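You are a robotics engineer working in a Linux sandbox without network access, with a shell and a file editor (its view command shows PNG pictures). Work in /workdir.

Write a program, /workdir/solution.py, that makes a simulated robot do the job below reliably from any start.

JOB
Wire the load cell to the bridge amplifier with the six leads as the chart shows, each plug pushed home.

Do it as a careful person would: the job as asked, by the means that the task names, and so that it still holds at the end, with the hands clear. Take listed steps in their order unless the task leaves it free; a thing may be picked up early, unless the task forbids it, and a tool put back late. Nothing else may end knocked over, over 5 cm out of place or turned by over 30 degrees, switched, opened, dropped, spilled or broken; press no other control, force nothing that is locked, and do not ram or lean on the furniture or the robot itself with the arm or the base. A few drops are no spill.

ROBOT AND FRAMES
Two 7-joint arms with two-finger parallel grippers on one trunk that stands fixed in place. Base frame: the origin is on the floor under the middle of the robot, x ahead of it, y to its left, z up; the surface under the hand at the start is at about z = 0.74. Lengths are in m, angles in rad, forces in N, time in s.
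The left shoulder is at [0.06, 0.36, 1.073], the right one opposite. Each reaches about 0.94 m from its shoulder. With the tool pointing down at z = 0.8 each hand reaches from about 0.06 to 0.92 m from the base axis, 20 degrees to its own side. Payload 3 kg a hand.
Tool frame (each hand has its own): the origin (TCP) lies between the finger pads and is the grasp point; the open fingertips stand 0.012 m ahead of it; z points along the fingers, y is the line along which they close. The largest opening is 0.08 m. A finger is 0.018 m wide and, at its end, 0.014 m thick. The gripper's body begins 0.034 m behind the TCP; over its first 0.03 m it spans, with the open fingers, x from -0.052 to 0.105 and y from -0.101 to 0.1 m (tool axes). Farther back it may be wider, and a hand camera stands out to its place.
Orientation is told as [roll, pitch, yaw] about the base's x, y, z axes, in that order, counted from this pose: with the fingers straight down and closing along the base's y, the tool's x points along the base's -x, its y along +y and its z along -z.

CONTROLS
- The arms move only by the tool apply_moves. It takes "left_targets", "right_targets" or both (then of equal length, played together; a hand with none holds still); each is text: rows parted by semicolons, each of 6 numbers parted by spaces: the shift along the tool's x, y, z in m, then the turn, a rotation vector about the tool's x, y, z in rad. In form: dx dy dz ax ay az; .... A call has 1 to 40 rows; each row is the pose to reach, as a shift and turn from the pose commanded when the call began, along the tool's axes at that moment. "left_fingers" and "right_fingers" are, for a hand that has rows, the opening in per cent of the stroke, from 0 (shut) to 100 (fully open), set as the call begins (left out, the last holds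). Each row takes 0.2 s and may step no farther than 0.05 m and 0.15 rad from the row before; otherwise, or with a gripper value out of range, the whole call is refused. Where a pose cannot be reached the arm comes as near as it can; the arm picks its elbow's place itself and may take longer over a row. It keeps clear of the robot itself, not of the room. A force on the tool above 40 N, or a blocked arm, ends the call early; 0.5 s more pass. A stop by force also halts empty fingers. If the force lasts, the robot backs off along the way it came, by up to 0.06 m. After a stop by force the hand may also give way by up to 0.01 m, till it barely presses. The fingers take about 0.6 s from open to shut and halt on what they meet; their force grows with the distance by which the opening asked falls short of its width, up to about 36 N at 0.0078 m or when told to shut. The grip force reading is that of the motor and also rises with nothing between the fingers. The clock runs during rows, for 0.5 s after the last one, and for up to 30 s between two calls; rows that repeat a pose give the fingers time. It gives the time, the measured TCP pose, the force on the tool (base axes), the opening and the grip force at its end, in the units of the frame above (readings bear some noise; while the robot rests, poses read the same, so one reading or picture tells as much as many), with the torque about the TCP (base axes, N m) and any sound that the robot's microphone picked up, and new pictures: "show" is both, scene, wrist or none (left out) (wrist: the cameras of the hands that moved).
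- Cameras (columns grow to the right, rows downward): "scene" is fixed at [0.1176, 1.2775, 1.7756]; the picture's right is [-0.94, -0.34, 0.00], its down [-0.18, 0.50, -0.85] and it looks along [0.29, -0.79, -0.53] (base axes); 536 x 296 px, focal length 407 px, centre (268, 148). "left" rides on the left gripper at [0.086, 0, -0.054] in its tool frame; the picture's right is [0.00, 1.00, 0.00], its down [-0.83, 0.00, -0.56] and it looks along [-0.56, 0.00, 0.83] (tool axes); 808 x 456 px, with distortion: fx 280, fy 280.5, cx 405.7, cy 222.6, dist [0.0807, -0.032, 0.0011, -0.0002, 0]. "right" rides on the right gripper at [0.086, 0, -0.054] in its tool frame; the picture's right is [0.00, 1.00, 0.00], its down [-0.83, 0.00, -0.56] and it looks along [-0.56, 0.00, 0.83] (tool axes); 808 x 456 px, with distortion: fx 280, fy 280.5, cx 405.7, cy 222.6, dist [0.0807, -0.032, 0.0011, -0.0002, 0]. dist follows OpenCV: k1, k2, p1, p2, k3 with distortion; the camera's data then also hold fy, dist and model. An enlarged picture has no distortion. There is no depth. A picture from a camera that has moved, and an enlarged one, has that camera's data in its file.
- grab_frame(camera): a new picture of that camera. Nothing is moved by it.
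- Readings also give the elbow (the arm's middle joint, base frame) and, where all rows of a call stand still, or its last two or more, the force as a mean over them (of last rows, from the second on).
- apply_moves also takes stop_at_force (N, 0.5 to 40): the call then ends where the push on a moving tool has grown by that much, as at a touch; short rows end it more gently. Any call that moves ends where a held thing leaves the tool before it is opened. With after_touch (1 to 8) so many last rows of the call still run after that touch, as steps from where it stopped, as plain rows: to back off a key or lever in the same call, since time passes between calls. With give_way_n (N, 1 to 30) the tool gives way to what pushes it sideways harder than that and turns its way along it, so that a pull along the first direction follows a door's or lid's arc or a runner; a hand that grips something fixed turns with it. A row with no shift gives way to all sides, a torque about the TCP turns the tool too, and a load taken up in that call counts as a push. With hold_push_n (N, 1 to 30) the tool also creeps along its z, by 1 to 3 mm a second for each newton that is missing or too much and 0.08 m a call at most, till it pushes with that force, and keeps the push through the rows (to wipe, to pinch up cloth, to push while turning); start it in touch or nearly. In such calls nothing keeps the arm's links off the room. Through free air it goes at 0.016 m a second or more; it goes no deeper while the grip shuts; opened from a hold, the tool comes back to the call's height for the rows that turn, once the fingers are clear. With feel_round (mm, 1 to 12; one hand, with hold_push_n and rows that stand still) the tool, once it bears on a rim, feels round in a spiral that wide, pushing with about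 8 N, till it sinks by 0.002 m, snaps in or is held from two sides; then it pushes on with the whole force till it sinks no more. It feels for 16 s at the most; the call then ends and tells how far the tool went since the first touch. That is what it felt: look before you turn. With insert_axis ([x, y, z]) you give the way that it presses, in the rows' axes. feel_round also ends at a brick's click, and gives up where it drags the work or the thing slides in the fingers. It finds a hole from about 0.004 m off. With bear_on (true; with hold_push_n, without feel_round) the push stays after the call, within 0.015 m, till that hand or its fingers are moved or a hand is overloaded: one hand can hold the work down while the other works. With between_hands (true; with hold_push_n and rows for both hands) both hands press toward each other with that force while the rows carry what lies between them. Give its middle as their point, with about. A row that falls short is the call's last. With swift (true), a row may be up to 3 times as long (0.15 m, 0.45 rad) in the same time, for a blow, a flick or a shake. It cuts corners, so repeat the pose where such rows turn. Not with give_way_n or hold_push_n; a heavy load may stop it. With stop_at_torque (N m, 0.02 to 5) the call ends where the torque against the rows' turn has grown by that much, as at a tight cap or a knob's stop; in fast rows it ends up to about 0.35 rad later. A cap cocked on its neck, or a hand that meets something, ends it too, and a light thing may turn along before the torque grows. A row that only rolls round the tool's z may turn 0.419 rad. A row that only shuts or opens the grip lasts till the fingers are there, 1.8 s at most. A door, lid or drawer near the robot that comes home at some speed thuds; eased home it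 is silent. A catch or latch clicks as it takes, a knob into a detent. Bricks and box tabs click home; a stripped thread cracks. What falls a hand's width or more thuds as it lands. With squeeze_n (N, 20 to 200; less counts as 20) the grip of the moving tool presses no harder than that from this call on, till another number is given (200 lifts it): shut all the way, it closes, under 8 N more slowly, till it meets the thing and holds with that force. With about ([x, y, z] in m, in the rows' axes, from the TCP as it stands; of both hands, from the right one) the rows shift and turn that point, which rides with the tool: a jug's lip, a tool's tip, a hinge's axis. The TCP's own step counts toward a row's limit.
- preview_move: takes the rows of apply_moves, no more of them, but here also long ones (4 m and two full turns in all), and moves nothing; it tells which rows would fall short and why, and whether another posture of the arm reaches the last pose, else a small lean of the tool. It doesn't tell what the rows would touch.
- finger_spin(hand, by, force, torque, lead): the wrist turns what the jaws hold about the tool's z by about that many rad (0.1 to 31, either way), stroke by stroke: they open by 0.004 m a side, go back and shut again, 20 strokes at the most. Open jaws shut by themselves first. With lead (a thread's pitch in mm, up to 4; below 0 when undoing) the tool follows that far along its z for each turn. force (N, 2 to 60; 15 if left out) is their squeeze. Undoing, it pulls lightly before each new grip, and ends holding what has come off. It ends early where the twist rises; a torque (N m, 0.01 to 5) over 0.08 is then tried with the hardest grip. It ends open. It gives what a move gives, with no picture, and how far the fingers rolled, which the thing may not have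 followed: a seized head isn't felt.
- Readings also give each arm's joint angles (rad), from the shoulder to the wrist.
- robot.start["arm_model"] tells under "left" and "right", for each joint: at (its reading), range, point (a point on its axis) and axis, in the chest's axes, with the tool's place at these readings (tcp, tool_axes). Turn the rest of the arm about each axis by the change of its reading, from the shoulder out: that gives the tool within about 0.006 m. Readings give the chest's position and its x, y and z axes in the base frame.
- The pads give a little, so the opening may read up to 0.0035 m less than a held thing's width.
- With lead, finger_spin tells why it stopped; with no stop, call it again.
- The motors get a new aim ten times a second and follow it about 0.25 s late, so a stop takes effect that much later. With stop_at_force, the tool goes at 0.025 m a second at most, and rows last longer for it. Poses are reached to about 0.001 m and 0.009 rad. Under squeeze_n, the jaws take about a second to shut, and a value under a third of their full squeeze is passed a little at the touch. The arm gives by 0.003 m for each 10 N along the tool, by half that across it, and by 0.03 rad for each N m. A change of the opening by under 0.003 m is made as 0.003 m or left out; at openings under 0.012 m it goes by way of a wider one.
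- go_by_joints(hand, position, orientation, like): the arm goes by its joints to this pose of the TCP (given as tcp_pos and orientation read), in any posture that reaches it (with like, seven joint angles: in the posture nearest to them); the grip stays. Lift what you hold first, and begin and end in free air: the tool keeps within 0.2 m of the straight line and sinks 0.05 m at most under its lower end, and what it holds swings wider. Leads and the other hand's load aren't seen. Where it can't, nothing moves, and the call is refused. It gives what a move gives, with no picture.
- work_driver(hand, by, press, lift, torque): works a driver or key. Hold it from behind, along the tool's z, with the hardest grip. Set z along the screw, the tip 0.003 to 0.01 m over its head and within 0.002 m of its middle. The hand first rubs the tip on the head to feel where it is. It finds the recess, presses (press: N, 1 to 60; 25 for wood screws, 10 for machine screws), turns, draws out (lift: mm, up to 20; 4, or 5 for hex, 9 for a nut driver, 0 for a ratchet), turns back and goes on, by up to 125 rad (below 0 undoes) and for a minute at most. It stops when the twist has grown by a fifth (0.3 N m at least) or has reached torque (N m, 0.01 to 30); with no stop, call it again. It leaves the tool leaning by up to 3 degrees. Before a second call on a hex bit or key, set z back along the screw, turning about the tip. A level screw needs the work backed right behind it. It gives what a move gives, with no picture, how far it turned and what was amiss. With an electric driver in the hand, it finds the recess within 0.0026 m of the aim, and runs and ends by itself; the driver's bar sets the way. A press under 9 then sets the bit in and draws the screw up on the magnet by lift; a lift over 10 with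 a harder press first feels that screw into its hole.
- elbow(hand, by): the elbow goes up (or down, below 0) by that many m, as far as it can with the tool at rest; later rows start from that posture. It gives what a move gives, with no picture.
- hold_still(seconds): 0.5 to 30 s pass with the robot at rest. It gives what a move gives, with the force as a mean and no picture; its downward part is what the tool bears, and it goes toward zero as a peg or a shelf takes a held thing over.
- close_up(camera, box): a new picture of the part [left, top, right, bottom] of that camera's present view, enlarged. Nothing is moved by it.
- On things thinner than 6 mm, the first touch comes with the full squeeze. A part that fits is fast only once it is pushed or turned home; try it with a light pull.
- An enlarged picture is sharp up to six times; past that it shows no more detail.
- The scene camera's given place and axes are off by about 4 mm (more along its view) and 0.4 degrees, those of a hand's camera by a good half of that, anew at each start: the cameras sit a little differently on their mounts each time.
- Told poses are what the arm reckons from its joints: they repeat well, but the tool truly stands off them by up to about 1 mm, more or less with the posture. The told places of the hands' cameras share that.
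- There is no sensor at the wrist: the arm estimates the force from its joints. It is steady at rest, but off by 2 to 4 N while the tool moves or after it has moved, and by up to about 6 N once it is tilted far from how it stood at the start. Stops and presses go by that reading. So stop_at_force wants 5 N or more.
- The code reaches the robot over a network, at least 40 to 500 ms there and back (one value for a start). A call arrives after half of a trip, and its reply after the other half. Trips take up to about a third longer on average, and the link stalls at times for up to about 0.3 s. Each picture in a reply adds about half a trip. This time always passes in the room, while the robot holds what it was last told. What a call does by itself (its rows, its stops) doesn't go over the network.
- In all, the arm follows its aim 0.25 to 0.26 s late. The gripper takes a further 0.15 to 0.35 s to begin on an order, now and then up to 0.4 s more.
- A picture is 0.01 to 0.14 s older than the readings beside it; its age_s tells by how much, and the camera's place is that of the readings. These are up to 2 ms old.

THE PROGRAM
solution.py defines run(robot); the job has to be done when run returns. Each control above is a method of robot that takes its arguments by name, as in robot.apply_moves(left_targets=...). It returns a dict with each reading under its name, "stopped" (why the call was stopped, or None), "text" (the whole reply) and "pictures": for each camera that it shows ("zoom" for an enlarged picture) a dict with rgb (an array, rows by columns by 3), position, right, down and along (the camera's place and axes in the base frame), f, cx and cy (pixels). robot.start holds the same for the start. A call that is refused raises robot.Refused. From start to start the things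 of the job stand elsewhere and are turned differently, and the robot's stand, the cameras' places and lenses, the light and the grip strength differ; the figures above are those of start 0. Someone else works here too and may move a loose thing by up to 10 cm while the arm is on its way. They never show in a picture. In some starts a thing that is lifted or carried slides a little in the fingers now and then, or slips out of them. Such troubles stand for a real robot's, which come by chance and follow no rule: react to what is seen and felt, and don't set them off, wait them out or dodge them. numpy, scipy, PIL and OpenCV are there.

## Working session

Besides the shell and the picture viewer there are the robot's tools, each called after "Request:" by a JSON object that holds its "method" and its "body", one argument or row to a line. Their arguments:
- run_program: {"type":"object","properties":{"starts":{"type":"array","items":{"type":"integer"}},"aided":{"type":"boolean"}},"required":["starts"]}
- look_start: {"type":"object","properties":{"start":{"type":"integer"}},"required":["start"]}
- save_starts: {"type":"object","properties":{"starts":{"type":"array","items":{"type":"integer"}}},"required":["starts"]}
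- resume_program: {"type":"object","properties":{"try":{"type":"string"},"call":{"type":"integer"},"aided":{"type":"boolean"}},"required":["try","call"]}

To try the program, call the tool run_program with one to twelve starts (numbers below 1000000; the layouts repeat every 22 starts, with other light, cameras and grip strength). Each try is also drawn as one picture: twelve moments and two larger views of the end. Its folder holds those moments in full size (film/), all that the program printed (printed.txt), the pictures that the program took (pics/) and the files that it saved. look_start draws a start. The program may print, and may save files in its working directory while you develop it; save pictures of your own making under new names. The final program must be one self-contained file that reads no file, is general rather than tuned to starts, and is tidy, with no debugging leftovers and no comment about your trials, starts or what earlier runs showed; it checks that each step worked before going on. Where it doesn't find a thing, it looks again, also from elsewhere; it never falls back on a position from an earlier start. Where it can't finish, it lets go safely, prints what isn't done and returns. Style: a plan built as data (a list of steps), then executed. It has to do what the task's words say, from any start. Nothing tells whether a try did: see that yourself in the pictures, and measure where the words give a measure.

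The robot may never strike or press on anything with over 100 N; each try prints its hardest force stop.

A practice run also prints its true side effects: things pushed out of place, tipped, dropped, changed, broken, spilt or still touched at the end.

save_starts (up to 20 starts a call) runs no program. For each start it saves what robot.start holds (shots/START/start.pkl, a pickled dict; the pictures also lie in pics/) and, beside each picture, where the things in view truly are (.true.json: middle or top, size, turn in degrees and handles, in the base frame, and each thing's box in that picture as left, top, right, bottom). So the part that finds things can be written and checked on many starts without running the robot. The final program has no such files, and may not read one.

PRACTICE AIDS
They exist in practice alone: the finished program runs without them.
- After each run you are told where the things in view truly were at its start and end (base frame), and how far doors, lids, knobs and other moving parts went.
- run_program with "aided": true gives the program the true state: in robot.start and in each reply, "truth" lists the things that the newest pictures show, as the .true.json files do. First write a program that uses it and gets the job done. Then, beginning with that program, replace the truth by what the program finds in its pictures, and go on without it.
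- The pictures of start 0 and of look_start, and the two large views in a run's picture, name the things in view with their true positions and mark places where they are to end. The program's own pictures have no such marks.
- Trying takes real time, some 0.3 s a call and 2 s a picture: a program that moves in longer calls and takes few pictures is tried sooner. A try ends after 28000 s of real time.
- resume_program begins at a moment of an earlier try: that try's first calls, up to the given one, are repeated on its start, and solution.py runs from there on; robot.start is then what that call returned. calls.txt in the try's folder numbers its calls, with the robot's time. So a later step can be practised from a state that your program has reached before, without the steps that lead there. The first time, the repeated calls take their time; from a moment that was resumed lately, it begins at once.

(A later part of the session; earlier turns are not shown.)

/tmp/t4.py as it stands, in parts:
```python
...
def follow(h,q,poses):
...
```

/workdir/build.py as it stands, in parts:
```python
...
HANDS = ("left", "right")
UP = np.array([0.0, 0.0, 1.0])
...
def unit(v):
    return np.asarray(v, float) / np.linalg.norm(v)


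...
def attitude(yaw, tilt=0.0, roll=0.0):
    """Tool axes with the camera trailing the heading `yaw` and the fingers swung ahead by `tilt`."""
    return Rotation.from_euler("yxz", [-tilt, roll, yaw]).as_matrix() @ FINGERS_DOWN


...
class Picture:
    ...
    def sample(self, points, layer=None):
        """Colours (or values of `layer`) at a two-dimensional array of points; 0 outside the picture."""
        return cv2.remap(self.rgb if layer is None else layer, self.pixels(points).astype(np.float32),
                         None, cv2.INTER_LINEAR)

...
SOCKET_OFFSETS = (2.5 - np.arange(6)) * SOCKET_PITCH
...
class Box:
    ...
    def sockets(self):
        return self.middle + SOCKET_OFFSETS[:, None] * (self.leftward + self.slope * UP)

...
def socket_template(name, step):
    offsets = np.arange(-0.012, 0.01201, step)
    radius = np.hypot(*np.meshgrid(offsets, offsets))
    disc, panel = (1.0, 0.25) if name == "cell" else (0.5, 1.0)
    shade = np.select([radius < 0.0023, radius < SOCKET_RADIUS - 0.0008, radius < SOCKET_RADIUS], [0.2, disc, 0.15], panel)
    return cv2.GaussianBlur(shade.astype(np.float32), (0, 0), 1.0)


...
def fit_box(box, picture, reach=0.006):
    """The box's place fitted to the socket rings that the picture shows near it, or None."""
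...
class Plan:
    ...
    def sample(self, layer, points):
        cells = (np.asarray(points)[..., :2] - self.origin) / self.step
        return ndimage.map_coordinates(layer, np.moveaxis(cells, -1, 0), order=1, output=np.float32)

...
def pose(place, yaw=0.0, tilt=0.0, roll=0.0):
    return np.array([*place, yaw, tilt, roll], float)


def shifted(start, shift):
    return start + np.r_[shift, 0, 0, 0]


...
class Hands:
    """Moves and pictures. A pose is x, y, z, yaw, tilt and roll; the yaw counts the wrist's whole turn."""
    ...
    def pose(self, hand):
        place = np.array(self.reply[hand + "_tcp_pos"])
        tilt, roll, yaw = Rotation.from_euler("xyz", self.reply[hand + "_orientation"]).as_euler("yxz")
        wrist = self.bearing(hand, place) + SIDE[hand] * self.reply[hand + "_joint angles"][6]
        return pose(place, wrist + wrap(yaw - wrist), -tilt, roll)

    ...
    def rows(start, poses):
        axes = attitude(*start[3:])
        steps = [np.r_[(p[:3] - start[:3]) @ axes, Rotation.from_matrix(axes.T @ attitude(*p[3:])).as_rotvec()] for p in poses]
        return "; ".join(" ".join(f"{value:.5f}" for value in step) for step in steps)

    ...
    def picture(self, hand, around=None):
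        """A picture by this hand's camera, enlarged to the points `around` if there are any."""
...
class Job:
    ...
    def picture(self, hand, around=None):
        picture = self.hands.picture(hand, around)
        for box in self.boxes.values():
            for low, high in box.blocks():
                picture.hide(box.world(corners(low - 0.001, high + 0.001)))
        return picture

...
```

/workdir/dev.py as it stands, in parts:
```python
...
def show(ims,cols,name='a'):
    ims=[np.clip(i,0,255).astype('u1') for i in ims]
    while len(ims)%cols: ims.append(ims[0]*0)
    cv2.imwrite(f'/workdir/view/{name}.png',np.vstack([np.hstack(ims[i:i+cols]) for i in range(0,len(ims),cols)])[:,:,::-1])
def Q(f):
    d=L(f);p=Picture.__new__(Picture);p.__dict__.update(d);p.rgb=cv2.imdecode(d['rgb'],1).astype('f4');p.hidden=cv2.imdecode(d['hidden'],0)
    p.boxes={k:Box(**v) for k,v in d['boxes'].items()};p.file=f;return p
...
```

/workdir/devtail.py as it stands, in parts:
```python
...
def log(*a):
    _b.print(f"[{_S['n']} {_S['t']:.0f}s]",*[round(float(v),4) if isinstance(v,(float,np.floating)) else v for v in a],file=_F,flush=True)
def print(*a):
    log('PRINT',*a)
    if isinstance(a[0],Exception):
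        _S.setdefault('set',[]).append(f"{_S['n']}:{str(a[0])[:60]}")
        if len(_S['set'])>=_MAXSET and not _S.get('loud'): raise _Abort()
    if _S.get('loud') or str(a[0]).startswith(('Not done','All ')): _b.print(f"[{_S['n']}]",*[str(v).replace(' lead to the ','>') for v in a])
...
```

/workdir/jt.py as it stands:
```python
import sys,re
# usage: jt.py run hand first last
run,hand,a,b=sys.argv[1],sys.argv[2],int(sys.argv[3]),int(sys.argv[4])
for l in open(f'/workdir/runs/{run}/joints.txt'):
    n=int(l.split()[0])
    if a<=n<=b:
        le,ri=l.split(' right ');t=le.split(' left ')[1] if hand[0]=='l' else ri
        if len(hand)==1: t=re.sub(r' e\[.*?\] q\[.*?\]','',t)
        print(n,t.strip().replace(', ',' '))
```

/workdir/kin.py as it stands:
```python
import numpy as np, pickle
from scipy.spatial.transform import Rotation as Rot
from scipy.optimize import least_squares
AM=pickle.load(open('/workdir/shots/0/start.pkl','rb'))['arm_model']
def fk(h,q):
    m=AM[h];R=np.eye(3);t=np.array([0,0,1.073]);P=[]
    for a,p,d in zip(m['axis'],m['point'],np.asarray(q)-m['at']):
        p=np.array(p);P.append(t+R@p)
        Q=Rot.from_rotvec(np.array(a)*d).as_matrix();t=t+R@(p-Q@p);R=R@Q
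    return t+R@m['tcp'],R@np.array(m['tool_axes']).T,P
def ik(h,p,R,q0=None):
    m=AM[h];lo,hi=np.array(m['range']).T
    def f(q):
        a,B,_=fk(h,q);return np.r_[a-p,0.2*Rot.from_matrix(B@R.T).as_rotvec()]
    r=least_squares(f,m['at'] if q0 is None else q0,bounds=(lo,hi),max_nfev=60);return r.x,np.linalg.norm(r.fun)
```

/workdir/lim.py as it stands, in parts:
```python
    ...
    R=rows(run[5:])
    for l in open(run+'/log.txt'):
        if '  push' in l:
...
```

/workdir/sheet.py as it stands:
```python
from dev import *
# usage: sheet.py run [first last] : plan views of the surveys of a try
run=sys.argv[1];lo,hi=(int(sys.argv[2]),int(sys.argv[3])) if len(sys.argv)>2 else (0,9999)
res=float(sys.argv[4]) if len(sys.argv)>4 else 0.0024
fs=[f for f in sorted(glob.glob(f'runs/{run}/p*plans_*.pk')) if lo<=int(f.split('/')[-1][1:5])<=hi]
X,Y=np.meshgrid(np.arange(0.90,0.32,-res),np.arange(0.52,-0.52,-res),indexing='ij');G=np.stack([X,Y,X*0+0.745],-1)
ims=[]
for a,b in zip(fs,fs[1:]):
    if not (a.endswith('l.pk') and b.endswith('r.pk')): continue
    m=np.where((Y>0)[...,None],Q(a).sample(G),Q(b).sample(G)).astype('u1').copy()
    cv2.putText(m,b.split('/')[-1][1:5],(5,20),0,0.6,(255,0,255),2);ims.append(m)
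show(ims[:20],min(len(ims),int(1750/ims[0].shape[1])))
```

```bash
cd /workdir && cp /tmp/t4.py follow.py && cat > /tmp/t5.py <<'E'
from follow import *
S={'left':np.array([0.15, -0.014, 0.065, 2.117, 0.002, 1.04, 0.215]),'right':np.array([0.058, 0.024, 0.042, 1.869, -0.002, 1.248, 0.099])}
for run in sorted(glob.glob('runs/04[78]_start*')):
    R=rows(run[5:]);ns=sorted(R)
    for l in open(run+'/log.txt'):
        if '] lie' in l:
            c=int(l[1:].split()[0]);k=max(i for i in R if i<=c);r=R[k]
            h=min(HANDS,key=lambda h:r[h]['w'])
            if abs(r[h]['q'][2])<1.0: continue
            j=ns.index(k)
            while R[ns[j]][h]['w']<0.015: j-=1
            seq=[R[n][h] for n in ns[j+1:j+5]]
            s=' | '.join(f"z{x['pose'][2]:.2f} {x['q'][:3].round(1)}" for x in seq)
            extra=''
            if seq[1]['pose'][2]>1.2:
                low=seq[2];p=shifted(r[h]['pose'],[-0.08,0,0.96-r[h]['pose'][2]])
                qn,_=kin.ik(h,p[:3],attitude(*p[3:]),S[h])
                t=np.linspace(0,1,15)[:,None]
                path=np.array([kin.fk(h,x)[0] for x in low['q']+(qn-low['q'])*t])
                u=unit(p[:3]-low['pose'][:3]);d=np.linalg.norm(np.cross(path-low['pose'][:3],u),axis=1).max()
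                free=seq[1]['pose'][:3]*[1,1,0]+[-0.05,0,0.746]
                extra=f" dev {d:.2f} cord {np.linalg.norm(path-free,axis=1).max():.2f} vs {np.linalg.norm(path[0]-free):.2f}"
            print(run[6:],c,h[0],s,extra)
E
python /tmp/t5.py
```

```text
47_start0 57 r z0.76 [-0.3  0.9  0.7] | z1.26 [-1.  -0.8  1.2] | z1.11 [-0.8 -0.9  1.2] | z0.88 [-2.  -0.8  2.2]  dev 0.08 cord 0.45 vs 0.39
47_start0 181 r z0.76 [-0.3  0.5  0.3] | z1.26 [-0.6 -0.6  0.9] | z1.11 [-0.5 -0.6  0.7] | z0.88 [-2.4 -0.5  2.7]  dev 0.04 cord 0.39 vs 0.38
47_start0 358 r z0.76 [-0.3  0.8  0.7] | z1.26 [-0.9 -0.8  1. ] | z1.11 [-0.9 -0.9  1.4] | z0.88 [-1.7 -1.1  2.1]  dev 0.13 cord 0.50 vs 0.38
47_start11 238 r z0.76 [-0.4  0.8  0.7] | z1.26 [-2.   0.4  2.5] | z1.11 [-1.8  0.1  2.4] | z0.88 [-2.2 -0.8  2.7]  dev 0.05 cord 0.41 vs 0.38
47_start13 117 r z0.76 [-0.7  0.9  0.7] | z1.26 [-2.2  0.4  2.5] | z1.11 [-1.9  0.2  2.4] | z0.88 [-2.1 -0.8  2.7]  dev 0.03 cord 0.40 vs 0.39
47_start13 190 r z0.76 [-0.3  0.7  0.2] | z1.26 [-0.5 -0.4  0.7] | z1.11 [-0.6 -0.3  1.1] | z0.88 [-2.  -0.9  2.5]  dev 0.06 cord 0.43 vs 0.39
47_start13 354 r z0.76 [-0.2  0.8  0.7] | z1.26 [-1.7  0.2  2.5] | z1.11 [-1.9  0.5  2.4] | z0.88 [-2.5 -0.5  2.8]  dev 0.07 cord 0.39 vs 0.39
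47_start19 128 r z0.76 [-1.   0.9  0.8] | z1.26 [-2.3  0.5  2.7] | z1.11 [-1.9  0.4  2.5] | z0.88 [-2.2 -0.6  2.7]  dev 0.01 cord 0.38 vs 0.38
47_start19 189 r z0.76 [ 0.2  0.4 -0.1] | z1.26 [-0.3 -0.5  0.5] | z1.11 [-0.3 -0.4  0.8] | z0.88 [-2.  -0.8  2.5]  dev 0.04 cord 0.40 vs 0.39
47_start19 269 r z0.76 [-0.1  0.6  0.4] | z1.26 [-0.6 -0.8  0.7] | z1.11 [-0.6 -0.8  1.1] | z0.88 [-1.8 -0.8  2.3]  dev 0.07 cord 0.44 vs 0.38
47_start19 305 r z0.76 [-0.1  0.6  0.4] | z1.26 [-0.6 -0.8  0.7] | z1.11 [-0.6 -0.8  1.1] | z0.88 [-1.8 -0.8  2.3]  dev 0.06 cord 0.41 vs 0.38
47_start19 393 l z0.76 [-2.  -0.7  2.3] | z1.26 [-0.4 -0.4  1. ] | z1.11 [-0.2 -0.6  0.7] | z0.88 [-2.2 -0.6  2.6]  dev 0.03 cord 0.39 vs 0.39
47_start19 454 r z0.76 [0.3 1.  0.6] | z1.26 [-0.4 -0.6  0.8] | z1.11 [-0.5 -0.5  1.3] | z0.88 [-2.  -0.7  2.5]  dev 0.07 cord 0.43 vs 0.39
47_start2 325 r z0.76 [0.2 0.8 0.7] | z1.26 [-0.3 -0.5  0.7] | z1.11 [-0.5 -0.4  1.1] | z0.88 [-2.  -0.7  2.5]  dev 0.05 cord 0.40 vs 0.38
47_start20 122 r z0.76 [-0.8  1.   0.8] | z1.26 [-2.   0.4  2.5] | z1.11 [-1.7  0.1  2.4] | z0.88 [-2.2 -0.9  2.6]  dev 0.06 cord 0.43 vs 0.39
47_start20 280 r z0.76 [-0.3  1.   0.8] | z1.26 [-1.8  0.2  2.4] | z1.11 [-1.6 -0.1  2.3] | z0.88 [-2.2 -0.8  2.7]  dev 0.10 cord 0.45 vs 0.38
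47_start20 400 r z0.76 [0.4 1.3 0.7] | z1.26 [-0.5 -0.4  0.8] | z1.11 [-0.8 -0.4  1.4] | z0.88 [-2.1 -0.9  2.5]  dev 0.08 cord 0.45 vs 0.39
47_start5 225 r z0.76 [-0.4  0.8  0.7] | z1.26 [-2.1  0.4  2.5] | z1.11 [-1.9  0.2  2.5] | z0.88 [-2.1 -0.9  2.6]  dev 0.08 cord 0.45 vs 0.39
47_start5 369 r z0.76 [-0.4  0.8  0.7] | z1.26 [-2.   0.4  2.5] | z1.11 [-1.8  0.1  2.4] | z0.88 [-2.3 -0.8  2.7]  dev 0.05 cord 0.41 vs 0.39
47_start7 118 r z0.76 [-0.5  0.8  0.5] | z1.26 [-0.8 -0.5  1. ] | z1.11 [-0.9 -0.5  1.4] | z0.88 [-1.8 -1.   2.3]  dev 0.09 cord 0.47 vs 0.39
47_start9 266 r z0.76 [-0.6  0.9  0.9] | z1.26 [-1.8  0.4  2.5] | z1.11 [-2.1  0.6  2.4] | z0.88 [-2.3 -0.5  2.7]  dev 0.08 cord 0.39 vs 0.39
48_start0 157 r z0.76 [-0.1  0.8  0.7] | z1.26 [-2.1  0.3  2.5] | z1.11 [-1.9  0.2  2.5] | z0.88 [-2.1 -0.9  2.6]  dev 0.05 cord 0.42 vs 0.38
48_start0 290 r z0.76 [-0.3  0.5  0.3] | z1.26 [-0.6 -0.5  0.9] | z1.11 [-0.5 -0.6  0.7] | z0.88 [-2.4 -0.5  2.8]  dev 0.03 cord 0.38 vs 0.38
48_start0 366 r z0.76 [0.3 1.2 0.6] | z1.26 [-0.5 -0.6  0.7] | z1.11 [-0.5 -0.6  1.1] | z0.88 [-1.9 -0.8  2.4]  dev 0.06 cord 0.42 vs 0.38
48_start10 89 r z0.76 [0.5 0.7 0.3] | z1.26 [-1.3 -0.3  1.5] | z1.11 [-1.3 -0.5  1.7] | z0.88 [-1.8 -1.   2.4]  dev 0.12 cord 0.52 vs 0.38
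48_start10 398 l z0.76 [ 1.   0.7 -0.7] | z1.26 [ 1.7 -0.7 -0.8] | z1.11 [ 1.3 -1.1 -0.8] | z0.88 [ 2.3 -0.9 -1.9]  dev 0.10 cord 0.52 vs 0.38
48_start12 103 r z0.76 [-0.5  0.8  0.7] | z1.26 [-1.9  0.2  2.5] | z1.11 [-2.   0.5  2.4] | z0.88 [-2.2 -0.6  2.6]  dev 0.24 cord 0.38 vs 0.38
48_start12 179 r z0.76 [-0.5  0.9  0.6] | z1.26 [-0.8 -0.4  1. ] | z1.11 [-0.8 -0.5  1.3] | z0.88 [-1.9 -0.9  2.5]  dev 0.10 cord 0.47 vs 0.38
48_start13 139 r z0.76 [-0.3  0.6  0.6] | z1.26 [-0.7 -0.5  0.8] | z1.11 [-0.7 -0.5  1.2] | z0.88 [-1.9 -0.9  2.4]  dev 0.07 cord 0.44 vs 0.38
48_start13 210 r z0.76 [0.2 0.7 0.4] | z1.26 [-1.8  0.3  2.5] | z1.11 [-1.7  0.   2.4] | z0.88 [-2.2 -0.7  2.7]  dev 0.05 cord 0.39 vs 0.38
48_start13 380 l z0.76 [ 1.   0.9 -0.8] | z1.26 [ 2.3 -0.2 -1.5] | z1.11 [ 1.7 -0.6 -1.1] | z0.88 [ 2.8 -1.1 -2. ]  dev 0.08 cord 0.44 vs 0.38
48_start2 101 r z0.76 [-0.3  0.7  0.6] | z1.26 [-0.8 -0.3  1. ] | z1.11 [-0.6 -0.4  0.8] | z0.88 [-2.1 -0.7  2.5]  dev 0.03 cord 0.38 vs 0.38
48_start2 334 l z0.76 [-1.1 -1.   2.2] | z1.26 [-0.5 -0.5  1. ] | z1.11 [-0.3 -0.6  0.8] | z0.88 [-2.5 -0.4  2.7]  dev 0.04 cord 0.39 vs 0.38
48_start2 406 l z0.76 [-1.7 -0.8  2.2] | z1.26 [-0.4 -0.4  0.9] | z1.11 [-0.2 -0.6  0.7] | z0.88 [-2.1 -0.6  2.5]  dev 0.03 cord 0.38 vs 0.38
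48_start21 110 r z0.76 [-0.2  0.7  0.5] | z1.26 [-0.6 -0.7  0.6] | z1.11 [-0.5 -0.7  0.9] | z0.88 [-2.2 -0.6  2.7]  dev 0.06 cord 0.42 vs 0.38
48_start21 141 r z0.76 [-1.1  1.2  1.2] | z0.88 [-1.3  1.1  1.5] | z0.88 [-0.9  1.3  1.4] | z0.83 [-0.9  1.3  1.3] 
48_start5 107 r z0.76 [-0.3  0.8  0.5] | z1.26 [-0.5 -0.4  0.7] | z1.11 [-0.6 -0.3  1.1] | z0.88 [-2.1 -0.9  2.5]  dev 0.06 cord 0.42 vs 0.38
48_start5 365 l z0.76 [ 1.   0.9 -0.8] | z1.26 [ 2.  -0.3 -1.3] | z1.11 [ 2.7 -0.3 -1.8] | z0.88 [ 2.9 -1.1 -2.1]  dev 0.09 cord 0.50 vs 0.38
48_start9 214 r z0.76 [-0.1  0.5  0.2] | z1.26 [-0.5 -0.5  0.7] | z1.11 [-0.3 -0.6  0.5] | z0.88 [-2.1 -0.6  2.5]  dev 0.03 cord 0.38 vs 0.38
```

```bash
cd /workdir && cat > /tmp/t6.py <<'E'
from follow import *
S={'left':np.array([0.15, -0.014, 0.065, 2.117, 0.002, 1.04, 0.215]),'right':np.array([0.058, 0.024, 0.042, 1.869, -0.002, 1.248, 0.099])}
res={}
for run in sorted(glob.glob('runs/048_start*')):
    R=rows(run[5:]);ns=sorted(R)
    for l in open(run+'/log.txt'):
        if '] lie' in l:
            c=int(l[1:].split()[0]);k=max(i for i in R if i<=c);r=R[k]
            h=min(HANDS,key=lambda h:r[h]['w'])
            j=ns.index(k)
            while R[ns[j]][h]['w']<0.015: j-=1
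            seq=[R[n][h] for n in ns[j+1:j+5]]
            if seq[1]['pose'][2]>1.2:
              for drop,back,z in ((0,0.08,0.96),(0.1,0.08,0.96),(0.15,0.12,0.95)):
                low=seq[2];p=shifted(r[h]['pose'],[-back,0,z-r[h]['pose'][2]])
                a=shifted(low['pose'],-drop*UP);q=follow(h,low['q'],Hands.path(low['pose'],[a],0.2))
                qn=follow(h,S[h],Hands.path(pose(kin.fk(h,S[h])[0]),[p],0.4));qn,_=kin.ik(h,p[:3],attitude(*p[3:]),np.r_[qn[0]+qn[2],qn[1],0,qn[3:]])
                t=np.linspace(0,1,12)[:,None]
                path=np.array([kin.fk(h,x)[0] for x in q+(qn-q)*t])
                u=unit(p[:3]-a[:3]);d=np.linalg.norm(np.cross(path-a[:3],u),axis=1).max()
                free=seq[1]['pose'][:3]*[1,1,0]+[-0.05,0,0.746]
                res.setdefault((drop,back,z),[]).append((d,np.linalg.norm(path-free,axis=1).max(),path[:,2].min()-z,qn[1],abs(qn[2])))
for k,v in res.items(): print(k,len(v));print(np.percentile(v,[0,10,50,90,97,100],axis=0).T.round(2))
E
python /tmp/t6.py
```

```text
(0, 0.08, 0.96) 60
[[ 0.01  0.01  0.02  0.08  0.12  0.17]
 [ 0.37  0.38  0.38  0.42  0.47  0.53]
 [-0.11 -0.   -0.    0.    0.    0.  ]
 [-0.    0.13  0.28  0.47  0.52  0.56]
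 [ 0.    0.    0.02  0.1   0.15  0.23]]
(0.1, 0.08, 0.96) 60
[[ 0.    0.01  0.02  0.11  0.17  0.24]
 [ 0.28  0.29  0.29  0.39  0.47  0.53]
 [-0.11 -0.01 -0.    0.    0.    0.  ]
 [-0.    0.13  0.28  0.47  0.52  0.56]
 [ 0.    0.    0.02  0.1   0.15  0.23]]
(0.15, 0.12, 0.95) 60
[[ 0.    0.    0.02  0.14  0.2   0.27]
 [ 0.23  0.24  0.25  0.38  0.47  0.52]
 [-0.13 -0.02 -0.    0.    0.    0.  ]
 [-0.07  0.07  0.22  0.41  0.46  0.52]
 [ 0.    0.    0.02  0.09  0.18  0.27]]
```

```bash
cd /workdir && cat > /tmp/t7.py <<'E'
from dev import *
ims=[];sc=[]
def score(picture, box, index):
    offsets = np.arange(-9, 10) * 0.001
    patch = picture.sample(box.sockets()[index] + offsets[None, :, None] * box.leftward + offsets[:, None, None] * UP)
    return cv2.matchTemplate(patch[..., :2].mean(-1), socket_template(box.name, 0.001)[5:-5, 5:-5], cv2.TM_CCOEFF_NORMED).max()
for f in sorted(glob.glob('runs/048_start*/p*find_instruments*.pk')):
    p=Q(f);name='cell' if p.hand=='left' else 'amplifier'
    if name not in p.boxes: continue
    b=fit_box(p.boxes[name],p) or p.boxes[name]
    s=[score(p,b,i) for i in range(6)]
    fl=[i in p.boxes[name].filled for i in range(6)]
    bad=any((a>0.6) if x else (a<0.72) for a,x in zip(s,fl))
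    if bad:
        print(f,np.round(s,2),np.array(fl)*1,b.rings)
        y,z=np.meshgrid(np.arange(0.125,-0.125,-0.0003),np.arange(0.03,-0.03,-0.0003))
        im=p.sample(b.middle+y[...,None]*b.leftward+z[...,None]*UP).astype('u1').copy()
        for o in SOCKET_OFFSETS: cv2.circle(im,(int((0.125-o)/0.0003),100),2,(255,0,255),-1)
        ims.append(im)
show(ims[:12],2)
E
python /tmp/t7.py
```

```text
runs/048_start0/p0033_find_instruments_l.pk [0.16 0.08 0.07 0.09 0.11 0.09] [0 0 0 0 0 0] 6
runs/048_start0/p0492_find_instruments_r.pk [-0.    0.63  0.47 -0.17  0.15 -0.16] [1 1 1 1 1 1] 6
runs/048_start0/p0495_find_instruments_r.pk [ 0.04  0.62  0.52 -0.21  0.18 -0.14] [1 1 1 1 1 1] 6
runs/048_start12/p0020_find_instruments_r.pk [0.5  0.86 0.85 0.87 0.8  0.8 ] [0 0 0 0 0 0] 3
runs/048_start12/p0163_find_instruments_l.pk [0.96 0.62 0.37 0.96 0.96 0.95] [0 1 1 0 0 0] 6
runs/048_start12/p0452_find_instruments_l.pk [0.24 0.63 0.36 0.2  0.2  0.38] [1 1 1 1 1 1] 5
runs/048_start13/p0428_find_instruments_r.pk [ 0.86  0.7   0.4   0.86  0.24 -0.08] [0 1 1 0 1 1] 6
runs/048_start13/p0571_find_instruments_r.pk [-0.1   0.65  0.45 -0.13  0.26 -0.1 ] [1 0 1 1 1 1] 6
runs/048_start13/p0585_find_instruments_r.pk [-0.08  0.67  0.4  -0.14  0.28 -0.09] [1 0 1 1 1 1] 6
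runs/048_start13/p0599_find_instruments_r.pk [-0.07  0.66  0.41 -0.16  0.2  -0.09] [1 0 1 1 1 1] 6
runs/048_start15/p0084_find_instruments_l.pk [0.11 0.23 0.05 0.19 0.26 0.09] [0 0 0 0 0 0] 6
runs/048_start21/p0051_find_instruments_r.pk [-0.11 -0.1  -0.01  0.22  0.26  0.25] [0 0 0 0 0 0] 6
runs/048_start21/p0225_find_instruments_r.pk [0.92 0.63 0.9  0.87 0.89 0.89] [0 1 0 0 0 0] 6
runs/048_start21/p0260_find_instruments_r.pk [0.93 0.61 0.89 0.89 0.91 0.9 ] [0 1 0 0 0 0] 6
runs/048_start21/p0274_find_instruments_r.pk [0.92 0.63 0.91 0.88 0.9  0.88] [0 1 0 0 0 0] 6
runs/048_start21/p0583_find_instruments_r.pk [-0.06  0.64  0.5  -0.16  0.25 -0.08] [1 1 1 1 1 1] 6
runs/048_start21/p0589_find_instruments_r.pk [-0.05  0.61  0.55 -0.18  0.32 -0.1 ] [1 1 1 1 1 1] 6
runs/048_start3/p0021_find_instruments_r.pk [0.77 0.77 0.75 0.76 0.71 0.78] [0 0 0 0 0 0] 6
runs/048_start3/p0057_find_instruments_l.pk [0.11 0.   0.21 0.2  0.12 0.18] [0 0 0 0 0 0] 6
runs/048_start5/p0401_find_instruments_l.pk [0.13 0.15 0.11 0.1  0.21 0.16] [0 1 0 1 0 1] 6
runs/048_start5/p0402_find_instruments_r.pk [ 0.86  0.57  0.63  0.89  0.85 -0.13] [0 1 1 0 0 1] 6
runs/048_start5/p0425_find_instruments_l.pk [0.97 0.61 0.95 0.2  0.16 0.38] [0 1 0 1 0 1] 5
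runs/048_start6/p0454_find_instruments_l.pk [0.27 0.67 0.32 0.21 0.19 0.39] [1 1 1 1 1 1] 5
runs/048_start6/p0472_find_instruments_l.pk [0.27 0.64 0.32 0.2  0.2  0.4 ] [1 0 1 1 1 1] 5
runs/048_start6/p0473_find_instruments_r.pk [ 0.1   0.5   0.63 -0.27  0.13 -0.15] [1 1 1 1 1 1] 6
runs/048_start6/p0486_find_instruments_l.pk [0.25 0.65 0.33 0.21 0.21 0.4 ] [1 0 1 1 1 1] 5
runs/048_start6/p0500_find_instruments_l.pk [0.26 0.61 0.26 0.2  0.2  0.4 ] [1 0 1 1 1 1] 5
runs/048_start9/p0051_find_instruments_r.pk [ 0.36  0.38  0.06 -0.14 -0.03  0.32] [0 0 0 0 0 0] 6
```

View /workdir/view/a.png

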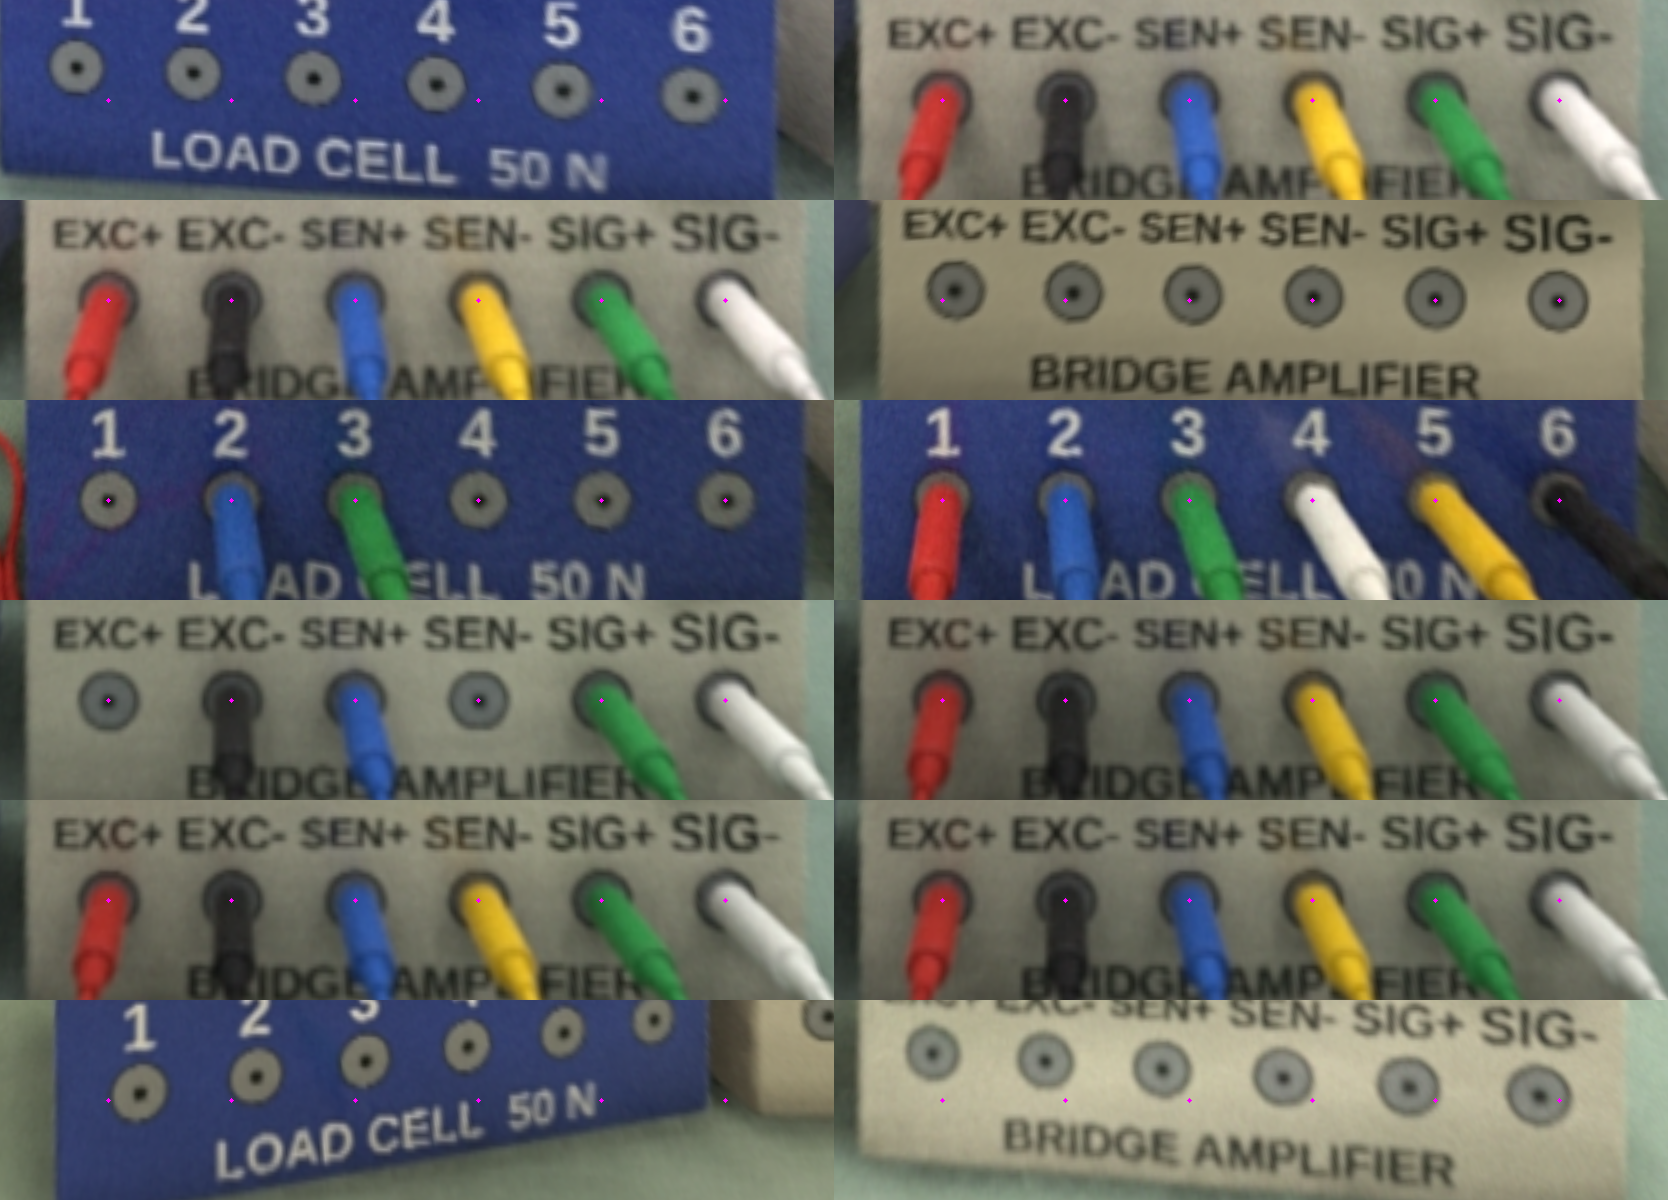

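```bash
cd /workdir && python sheet.py 048_start3 10 114 0.0018; python jt.py 048_start3 right 40 52 | cut -c1-200;  python jt.py 048_start3 right 82 96 | cut -c1-200
```

```text
40 [0.8202 0.0649 0.902] [-0.003 -0.574 0.551] e[0.3551 -0.2439 1.1518] q[0.286 1.086 0.353 1.059 -0.471 0.482 0.175] f[0.1 -0.9 0.8] w0.0
41 [0.8203 0.0664 0.8539] [-0.003 -0.574 0.551] e[0.359 -0.2369 1.1209] q[0.309 1.18 0.326 1.005 -0.475 0.436 0.175] f[1.1 -2.5 1.4] w0.0
42 [0.8134 0.0641 0.8542] [0.005 -0.583 0.546] e[0.3579 -0.2409 1.133] q[0.298 1.141 0.321 1.082 -0.48 0.391 0.195] f[11.2 2.5 3.4] w0.0
43 [0.7851 0.0587 0.8637] [0.0 -0.574 0.555] e[0.3501 -0.249 1.1739] q[0.288 1.011 0.295 1.292 -0.504 0.318 0.258] f[12.9 4.5 -0.1] w0.0
44 [0.7814 0.0604 0.862] [0.0 -0.572 0.555] e[0.3489 -0.247 1.176] q[0.297 1.005 0.288 1.304 -0.506 0.311 0.269] f[-0.1 -1.4 0.9] w0.0
45 [0.8198 0.0662 0.854] [0.0 -0.574 0.555] e[0.359 -0.2372 1.1218] q[0.307 1.176 0.326 1.011 -0.463 0.433 0.162] f[-0.8 -1.2 0.1] w0.0
46 [0.5167 -0.4684 1.0962] [0.002 -0.004 -0.007] e[0.0648 -0.3422 1.3992] q[-0.475 -0.262 0.225 2.285 0.068 1.108 -0.281] f[-0.6 0.3 0.2] w0.0
47 [0.7498 0.0569 0.8979] [0.0 -0.787 0.381] e[0.314 -0.2199 1.2239] q[0.527 0.836 -0.082 1.51 -0.979 0.024 1.086] f[1.3 -0.7 0.1] w0.0
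48 [0.7505 0.0566 0.871] [0.0 -0.787 0.381] e[0.317 -0.2099 1.2058] q[0.569 0.897 -0.147 1.477 -0.988 -0.017 1.136] f[0.3 -1.2 1.7] w0.0
49 [0.7535 0.0599 0.8705] [0.014 -0.813 0.365] e[0.3159 -0.201 1.2] q[0.616 0.923 -0.215 1.45 -0.984 -0.054 1.19] f[0.2 -2.1 34.8] w0.0
50 [0.5207 -0.4672 1.0916] [-0.019 0.023 -0.007] e[0.0729 -0.3438 1.3992] q[-0.476 -0.236 0.241 2.267 0.037 1.122 -0.251] f[-0.3 -0.2 -0.1] w0.0
51 [0.5207 -0.4671 1.0916] [-0.019 0.023 -0.007] e[0.0729 -0.3438 1.3992] q[-0.476 -0.236 0.241 2.267 0.037 1.122 -0.251] f[-0.4 -0.2 0.0] w0.0
52 [0.5206 -0.4671 1.0916] [-0.019 0.023 -0.007] e[0.0729 -0.3438 1.3992] q[-0.476 -0.236 0.241 2.267 0.037 1.122 -0.251] f[-0.3 -0.2 -0.1] w0.0
82 [0.7263 0.0466 0.8959] [0.002 -0.784 0.62] e[0.3289 -0.2629 1.232] q[0.304 0.812 0.15 1.616 -1.018 -0.086 0.791] f[0.3 -2.0 -1.1] w0.0
83 [0.7257 0.048 0.8477] [0.002 -0.786 0.621] e[0.333 -0.234 1.202] q[0.44 0.911 -0.028 1.557 -0.997 -0.187 0.864] f[-0.6 -1.1 2.1] w0.0
84 [0.7319 0.0502 0.8473] [0.0 -0.782 0.618] e[0.338 -0.24 1.1969] q[0.4 0.927 0.026 1.527 -0.998 -0.15 0.834] f[-10.5 -7.8 2.6] w0.0
85 [0.7551 0.063 0.8564] [-0.005 -0.78 0.62] e[0.35 -0.2561 1.1799] q[0.291 0.986 0.202 1.422 -0.97 -0.03 0.698] f[-11.9 -7.5 -2.1] w0.0
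86 [0.7538 0.0619 0.8561] [-0.003 -0.778 0.616] e[0.349 -0.2549 1.1818] q[0.297 0.979 0.194 1.433 -0.97 -0.035 0.709] f[-8.3 -6.5 2.2] w0.0
87 [0.7277 0.0493 0.8475] [-0.005 -0.789 0.626] e[0.333 -0.2339 1.1999] q[0.442 0.916 -0.03 1.548 -0.984 -0.188 0.848] f[0.7 -1.5 2.3] w0.0
88 [0.5206 -0.4715 1.0997] [0.0 0.002 0.003] e[0.081 -0.3009 1.394] q[-0.962 -0.312 0.668 2.258 0.211 1.143 -0.408] f[-0.6 -0.4 2.4] w0.0
89 [0.7918 0.0735 0.9033] [0.004 -0.573 0.792] e[0.367 -0.2861 1.157] q[0.072 1.107 0.681 1.187 -0.693 0.501 0.002] f[0.0 -1.2 1.5] w0.0
90 [0.7904 0.0731 0.8538] [-0.003 -0.579 0.796] e[0.371 -0.2791 1.131] q[0.101 1.182 0.63 1.162 -0.712 0.426 0.009] f[0.5 -1.6 1.2] w0.0
91 [0.7839 0.0705 0.8547] [-0.002 -0.585 0.791] e[0.37 -0.2841 1.1399] q[0.089 1.152 0.62 1.218 -0.719 0.396 0.037] f[10.5 5.7 3.9] w0.0
92 [0.7578 0.0587 0.8635] [0.002 -0.574 0.796] e[0.3652 -0.3001 1.1731] q[0.04 1.044 0.611 1.398 -0.735 0.339 0.087] f[11.4 6.6 1.6] w0.0
93 [0.7579 0.0586 0.8635] [0.002 -0.574 0.798] e[0.365 -0.2998 1.1739] q[0.04 1.044 0.611 1.398 -0.735 0.34 0.087] f[11.3 6.6 1.1] w0.0
94 [0.7874 0.0703 0.8516] [0.002 -0.569 0.803] e[0.371 -0.2819 1.134] q[0.094 1.173 0.63 1.182 -0.695 0.428 -0.009] f[1.1 -1.0 2.1] w0.0
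95 [0.5173 -0.4686 1.0999] [0.004 -0.005 -0.003] e[0.079 -0.292 1.3919] q[-1.0 -0.342 0.703 2.272 0.246 1.141 -0.426] f[-0.1 -1.4 0.8] w0.0
96 [0.5174 -0.4685 1.1] [0.002 -0.005 -0.003] e[0.079 -0.292 1.3919] q[-0.998 -0.342 0.702 2.272 0.246 1.141 -0.426] f[-0.8 -0.9 1.0] w0.0
```

View /workdir/view/a.png

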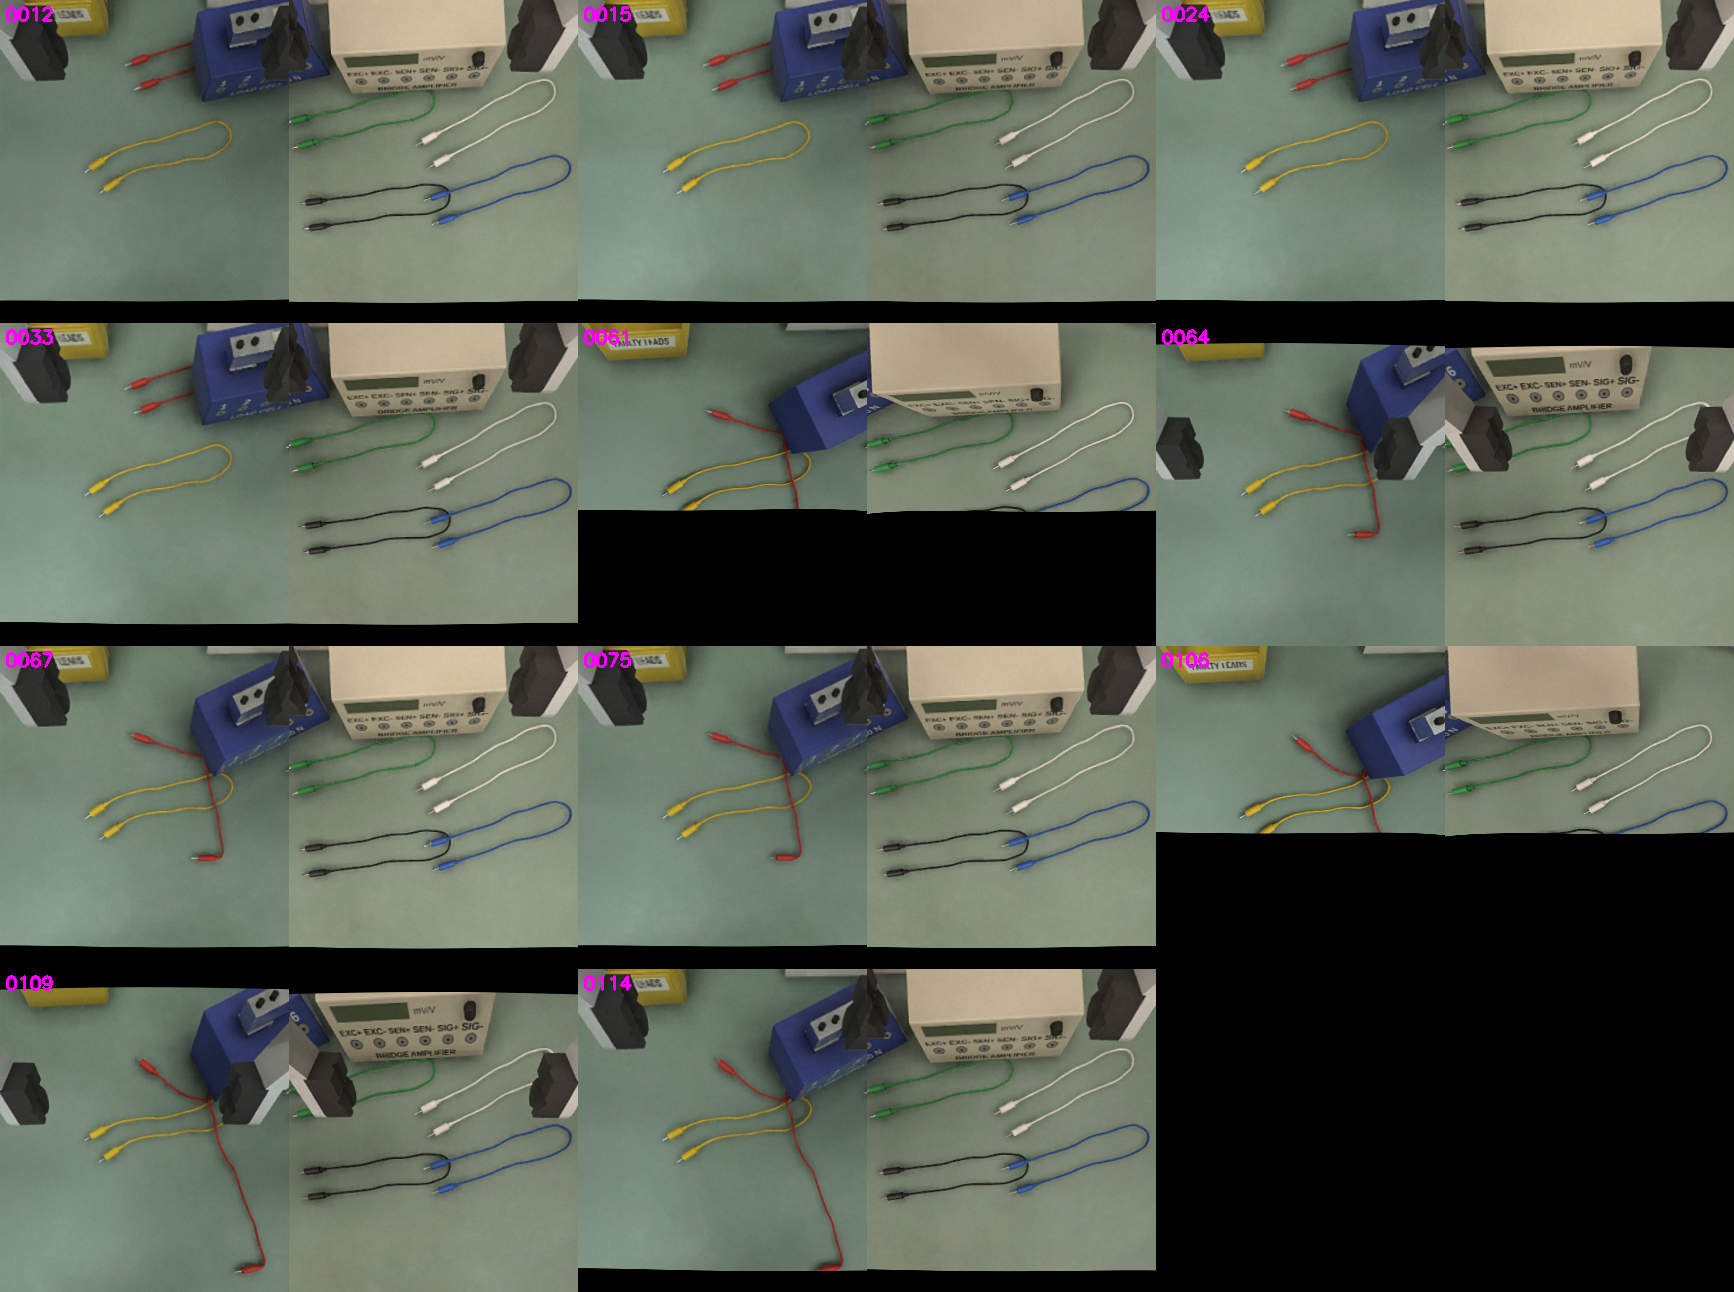

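```bash
cd /workdir && for s in 10 21 12; do echo == $s; grep -v "untwist\|  push\|] lie" runs/048_start$s/log.txt | cut -c1-170 | grep -B5 -A4 PRINT | head -60; done; python sheet.py 048_start21 190 300 0.0024
```

```text
== 10
[15 13s] clear [<black 0.541,-0.036 120d s0.79>, <black 0.580,-0.013 123d s0.73>]
[15 13s] relocate <right 0.545,-0.044 120d/30 cost 0.00 tail 0.00 >
[20 24s] landing <black 0.512,-0.084 0d s0.06>
[28 42s] clear [<white 0.644,-0.251 110d s0.83>, <white 0.687,-0.234 109d s0.80>]
[28 42s] relocate <right 0.644,-0.251 -70d/25 cost 1.26 tail 0.00 back>
[33 52s] PRINT there is no room to lay down the white lead
[41 66s] inspect 0 0 0 0
[44 69s] clear [<white 0.644,-0.251 111d s0.82>, <white 0.687,-0.233 109d s0.79>]
[44 69s] relocate <right 0.659,-0.288 -31d/10 cost 2.01 tail 0.04 back>
[49 78s] PRINT there is no room to lay down the white lead
[56 88s] inspect 0 0 0 0
[62 93s] green [<green 0.674,0.082 99d s0.67>, <green 0.629,0.074 101d s0.66>]
[62 93s] relocate <left 0.637,0.033 -43d/10 cost 2.01 tail 0.04 back>
[67 102s] landing <green 0.464,0.072 68d s0.06>
--
[146 282s] landing <black 0.488,-0.024 68d s0.06>
[173 350s] black [<black 0.496,0.007 18d s0.66>]
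[173 350s] direct cell <left 0.488,0.004 18d/30 cost 0.00 tail 0.00 > 
[210 422s] white [<white 0.622,-0.268 140d s0.81>, <white 0.687,-0.233 109d s0.78>]
[210 422s] relocate <right 0.661,-0.301 -11d/10 cost 2.11 tail 0.05 back>
[215 432s] PRINT there is no room to lay down the white lead
[222 442s] inspect 4 4 4 0
[225 444s] white [<white 0.687,-0.233 109d s0.80>, <white 0.617,-0.281 153d s0.78>]
[225 444s] relocate <right 0.710,-0.358 121d/10 cost 2.12 tail 0.12 >
[229 455s]    ! stopped in row 5 (right hand): the force on the tool changed by as much as was asked; the commanded pose now lies on the row's line, as far along as the t
--
[470 1016s] landing <yellow 0.476,-0.060 68d s0.06>
[494 1080s] yellow [<yellow 0.470,-0.024 122d s0.68>]
[494 1080s] direct cell <right 0.475,-0.031 122d/30 cost 0.00 tail 0.00 > 
[531 1158s] inspect 12 12 12 0
[534 1159s] inspect 12 12 12 0
[536 1166s] PRINT All twelve plugs are home.
[536 1166s] real 2838.0167 cpu 41.4769
== 21
[184 413s] landing <green 0.572,-0.036 -68d s0.06>
[211 480s] green [<green 0.581,-0.092 -89d s0.76>]
[211 480s] relocate <left 0.589,-0.045 -153d/10 cost 1.75 tail 0.05 >
[216 492s] landing <green 0.548,-0.024 -68d s0.06>
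[217 496s]    ! stopped in row 3 (left hand): the force on the tool changed by as much as was asked; the commanded pose now lies on the row's line, as far along as the to
[221 501s] PRINT the green lead did not come up freely
[225 510s] inspect 3 3 3 0
[228 513s] green [<green 0.585,-0.101 -92d s0.70>]
[228 513s] relocate <left 0.583,-0.058 -65d/10 cost 1.71 tail 0.04 >
[233 523s] landing <green 0.548,-0.024 -68d s0.06>
[241 541s] green [<green 0.497,-0.052 -90d s0.74>]
[241 541s] relocate <left 0.497,-0.043 -90d/30 cost 0.60 tail 0.00 >
[246 552s] landing <green 0.536,-0.012 -68d s0.06>
[254 569s] green [<green 0.525,-0.031 -37d s0.65>]
[254 569s] direct amplifier <right 0.518,-0.025 -37d/30 cost 0.09 tail 0.00 > 
[256 574s] PRINT the green lead is not where it was seen
[260 581s] inspect 3 3 3 0
[263 584s] green [<green 0.526,-0.031 -37d s0.66>]
[263 584s] direct amplifier <right 0.518,-0.026 -37d/30 cost 1.57 tail 0.00 > 
[269 594s] PRINT the fingers did not close on the green lead alone
[274 605s] inspect 3 3 3 0
[277 608s] green [<green 0.523,-0.076 -49d s0.71>]
[277 608s] direct amplifier <right 0.517,-0.069 -49d/30 cost 0.52 tail 0.00 > 
[281 616s]    ! stopped in row 4 (right hand): the force on the tool changed by as much as was asked; the commanded pose now lies on the row's line, as far along as the t
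--
[529 1160s] landing <red 0.464,0.120 -68d s0.06>
[555 1228s] red [<red 0.491,0.091 -37d s0.72>]
[555 1228s] direct amplifier <right 0.484,0.096 -37d/30 cost 0.36 tail 0.00 > 
[583 1280s] inspect 12 12 12 0
[589 1294s] inspect 12 12 12 0
[591 1300s] PRINT All twelve plugs are home.
[591 1300s] real 3252.9883 cpu 43.2525
== 12
[96 179s] landing <blue 0.500,-0.084 68d s0.05>
[124 254s] blue [<blue 0.493,-0.088 94d s0.72>]
[124 254s] direct cell <right 0.494,-0.097 94d/30 cost 0.00 tail 0.00 > 
[158 317s] white [<white 0.686,-0.280 70d s0.80>, <white 0.731,-0.293 71d s0.74>]
[158 317s] direct amplifier <right 0.728,-0.301 71d/30 cost 0.00 tail 0.00 > 
[160 322s] PRINT the white lead is not where it was seen
[164 329s] inspect 4 4 4 0
[167 332s] white [<white 0.686,-0.280 70d s0.76>, <white 0.730,-0.293 71d s0.74>]
[167 332s] direct cell <right 0.683,-0.288 70d/30 cost 0.00 tail 0.00 > 
[172 341s] landing <white 0.560,-0.180 -68d s0.06>
--
[393 828s] landing <yellow 0.488,-0.120 68d s0.05>
[422 911s] yellow [<yellow 0.497,-0.075 76d s0.64>]
[422 911s] direct cell <right 0.495,-0.084 76d/30 cost 0.00 tail 0.00 > 
[453 968s] inspect 12 12 12 0
[460 986s] inspect 12 12 12 0
[462 993s] PRINT All twelve plugs are home.
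[462 993s] real 2573.4998 cpu 30.5861
```

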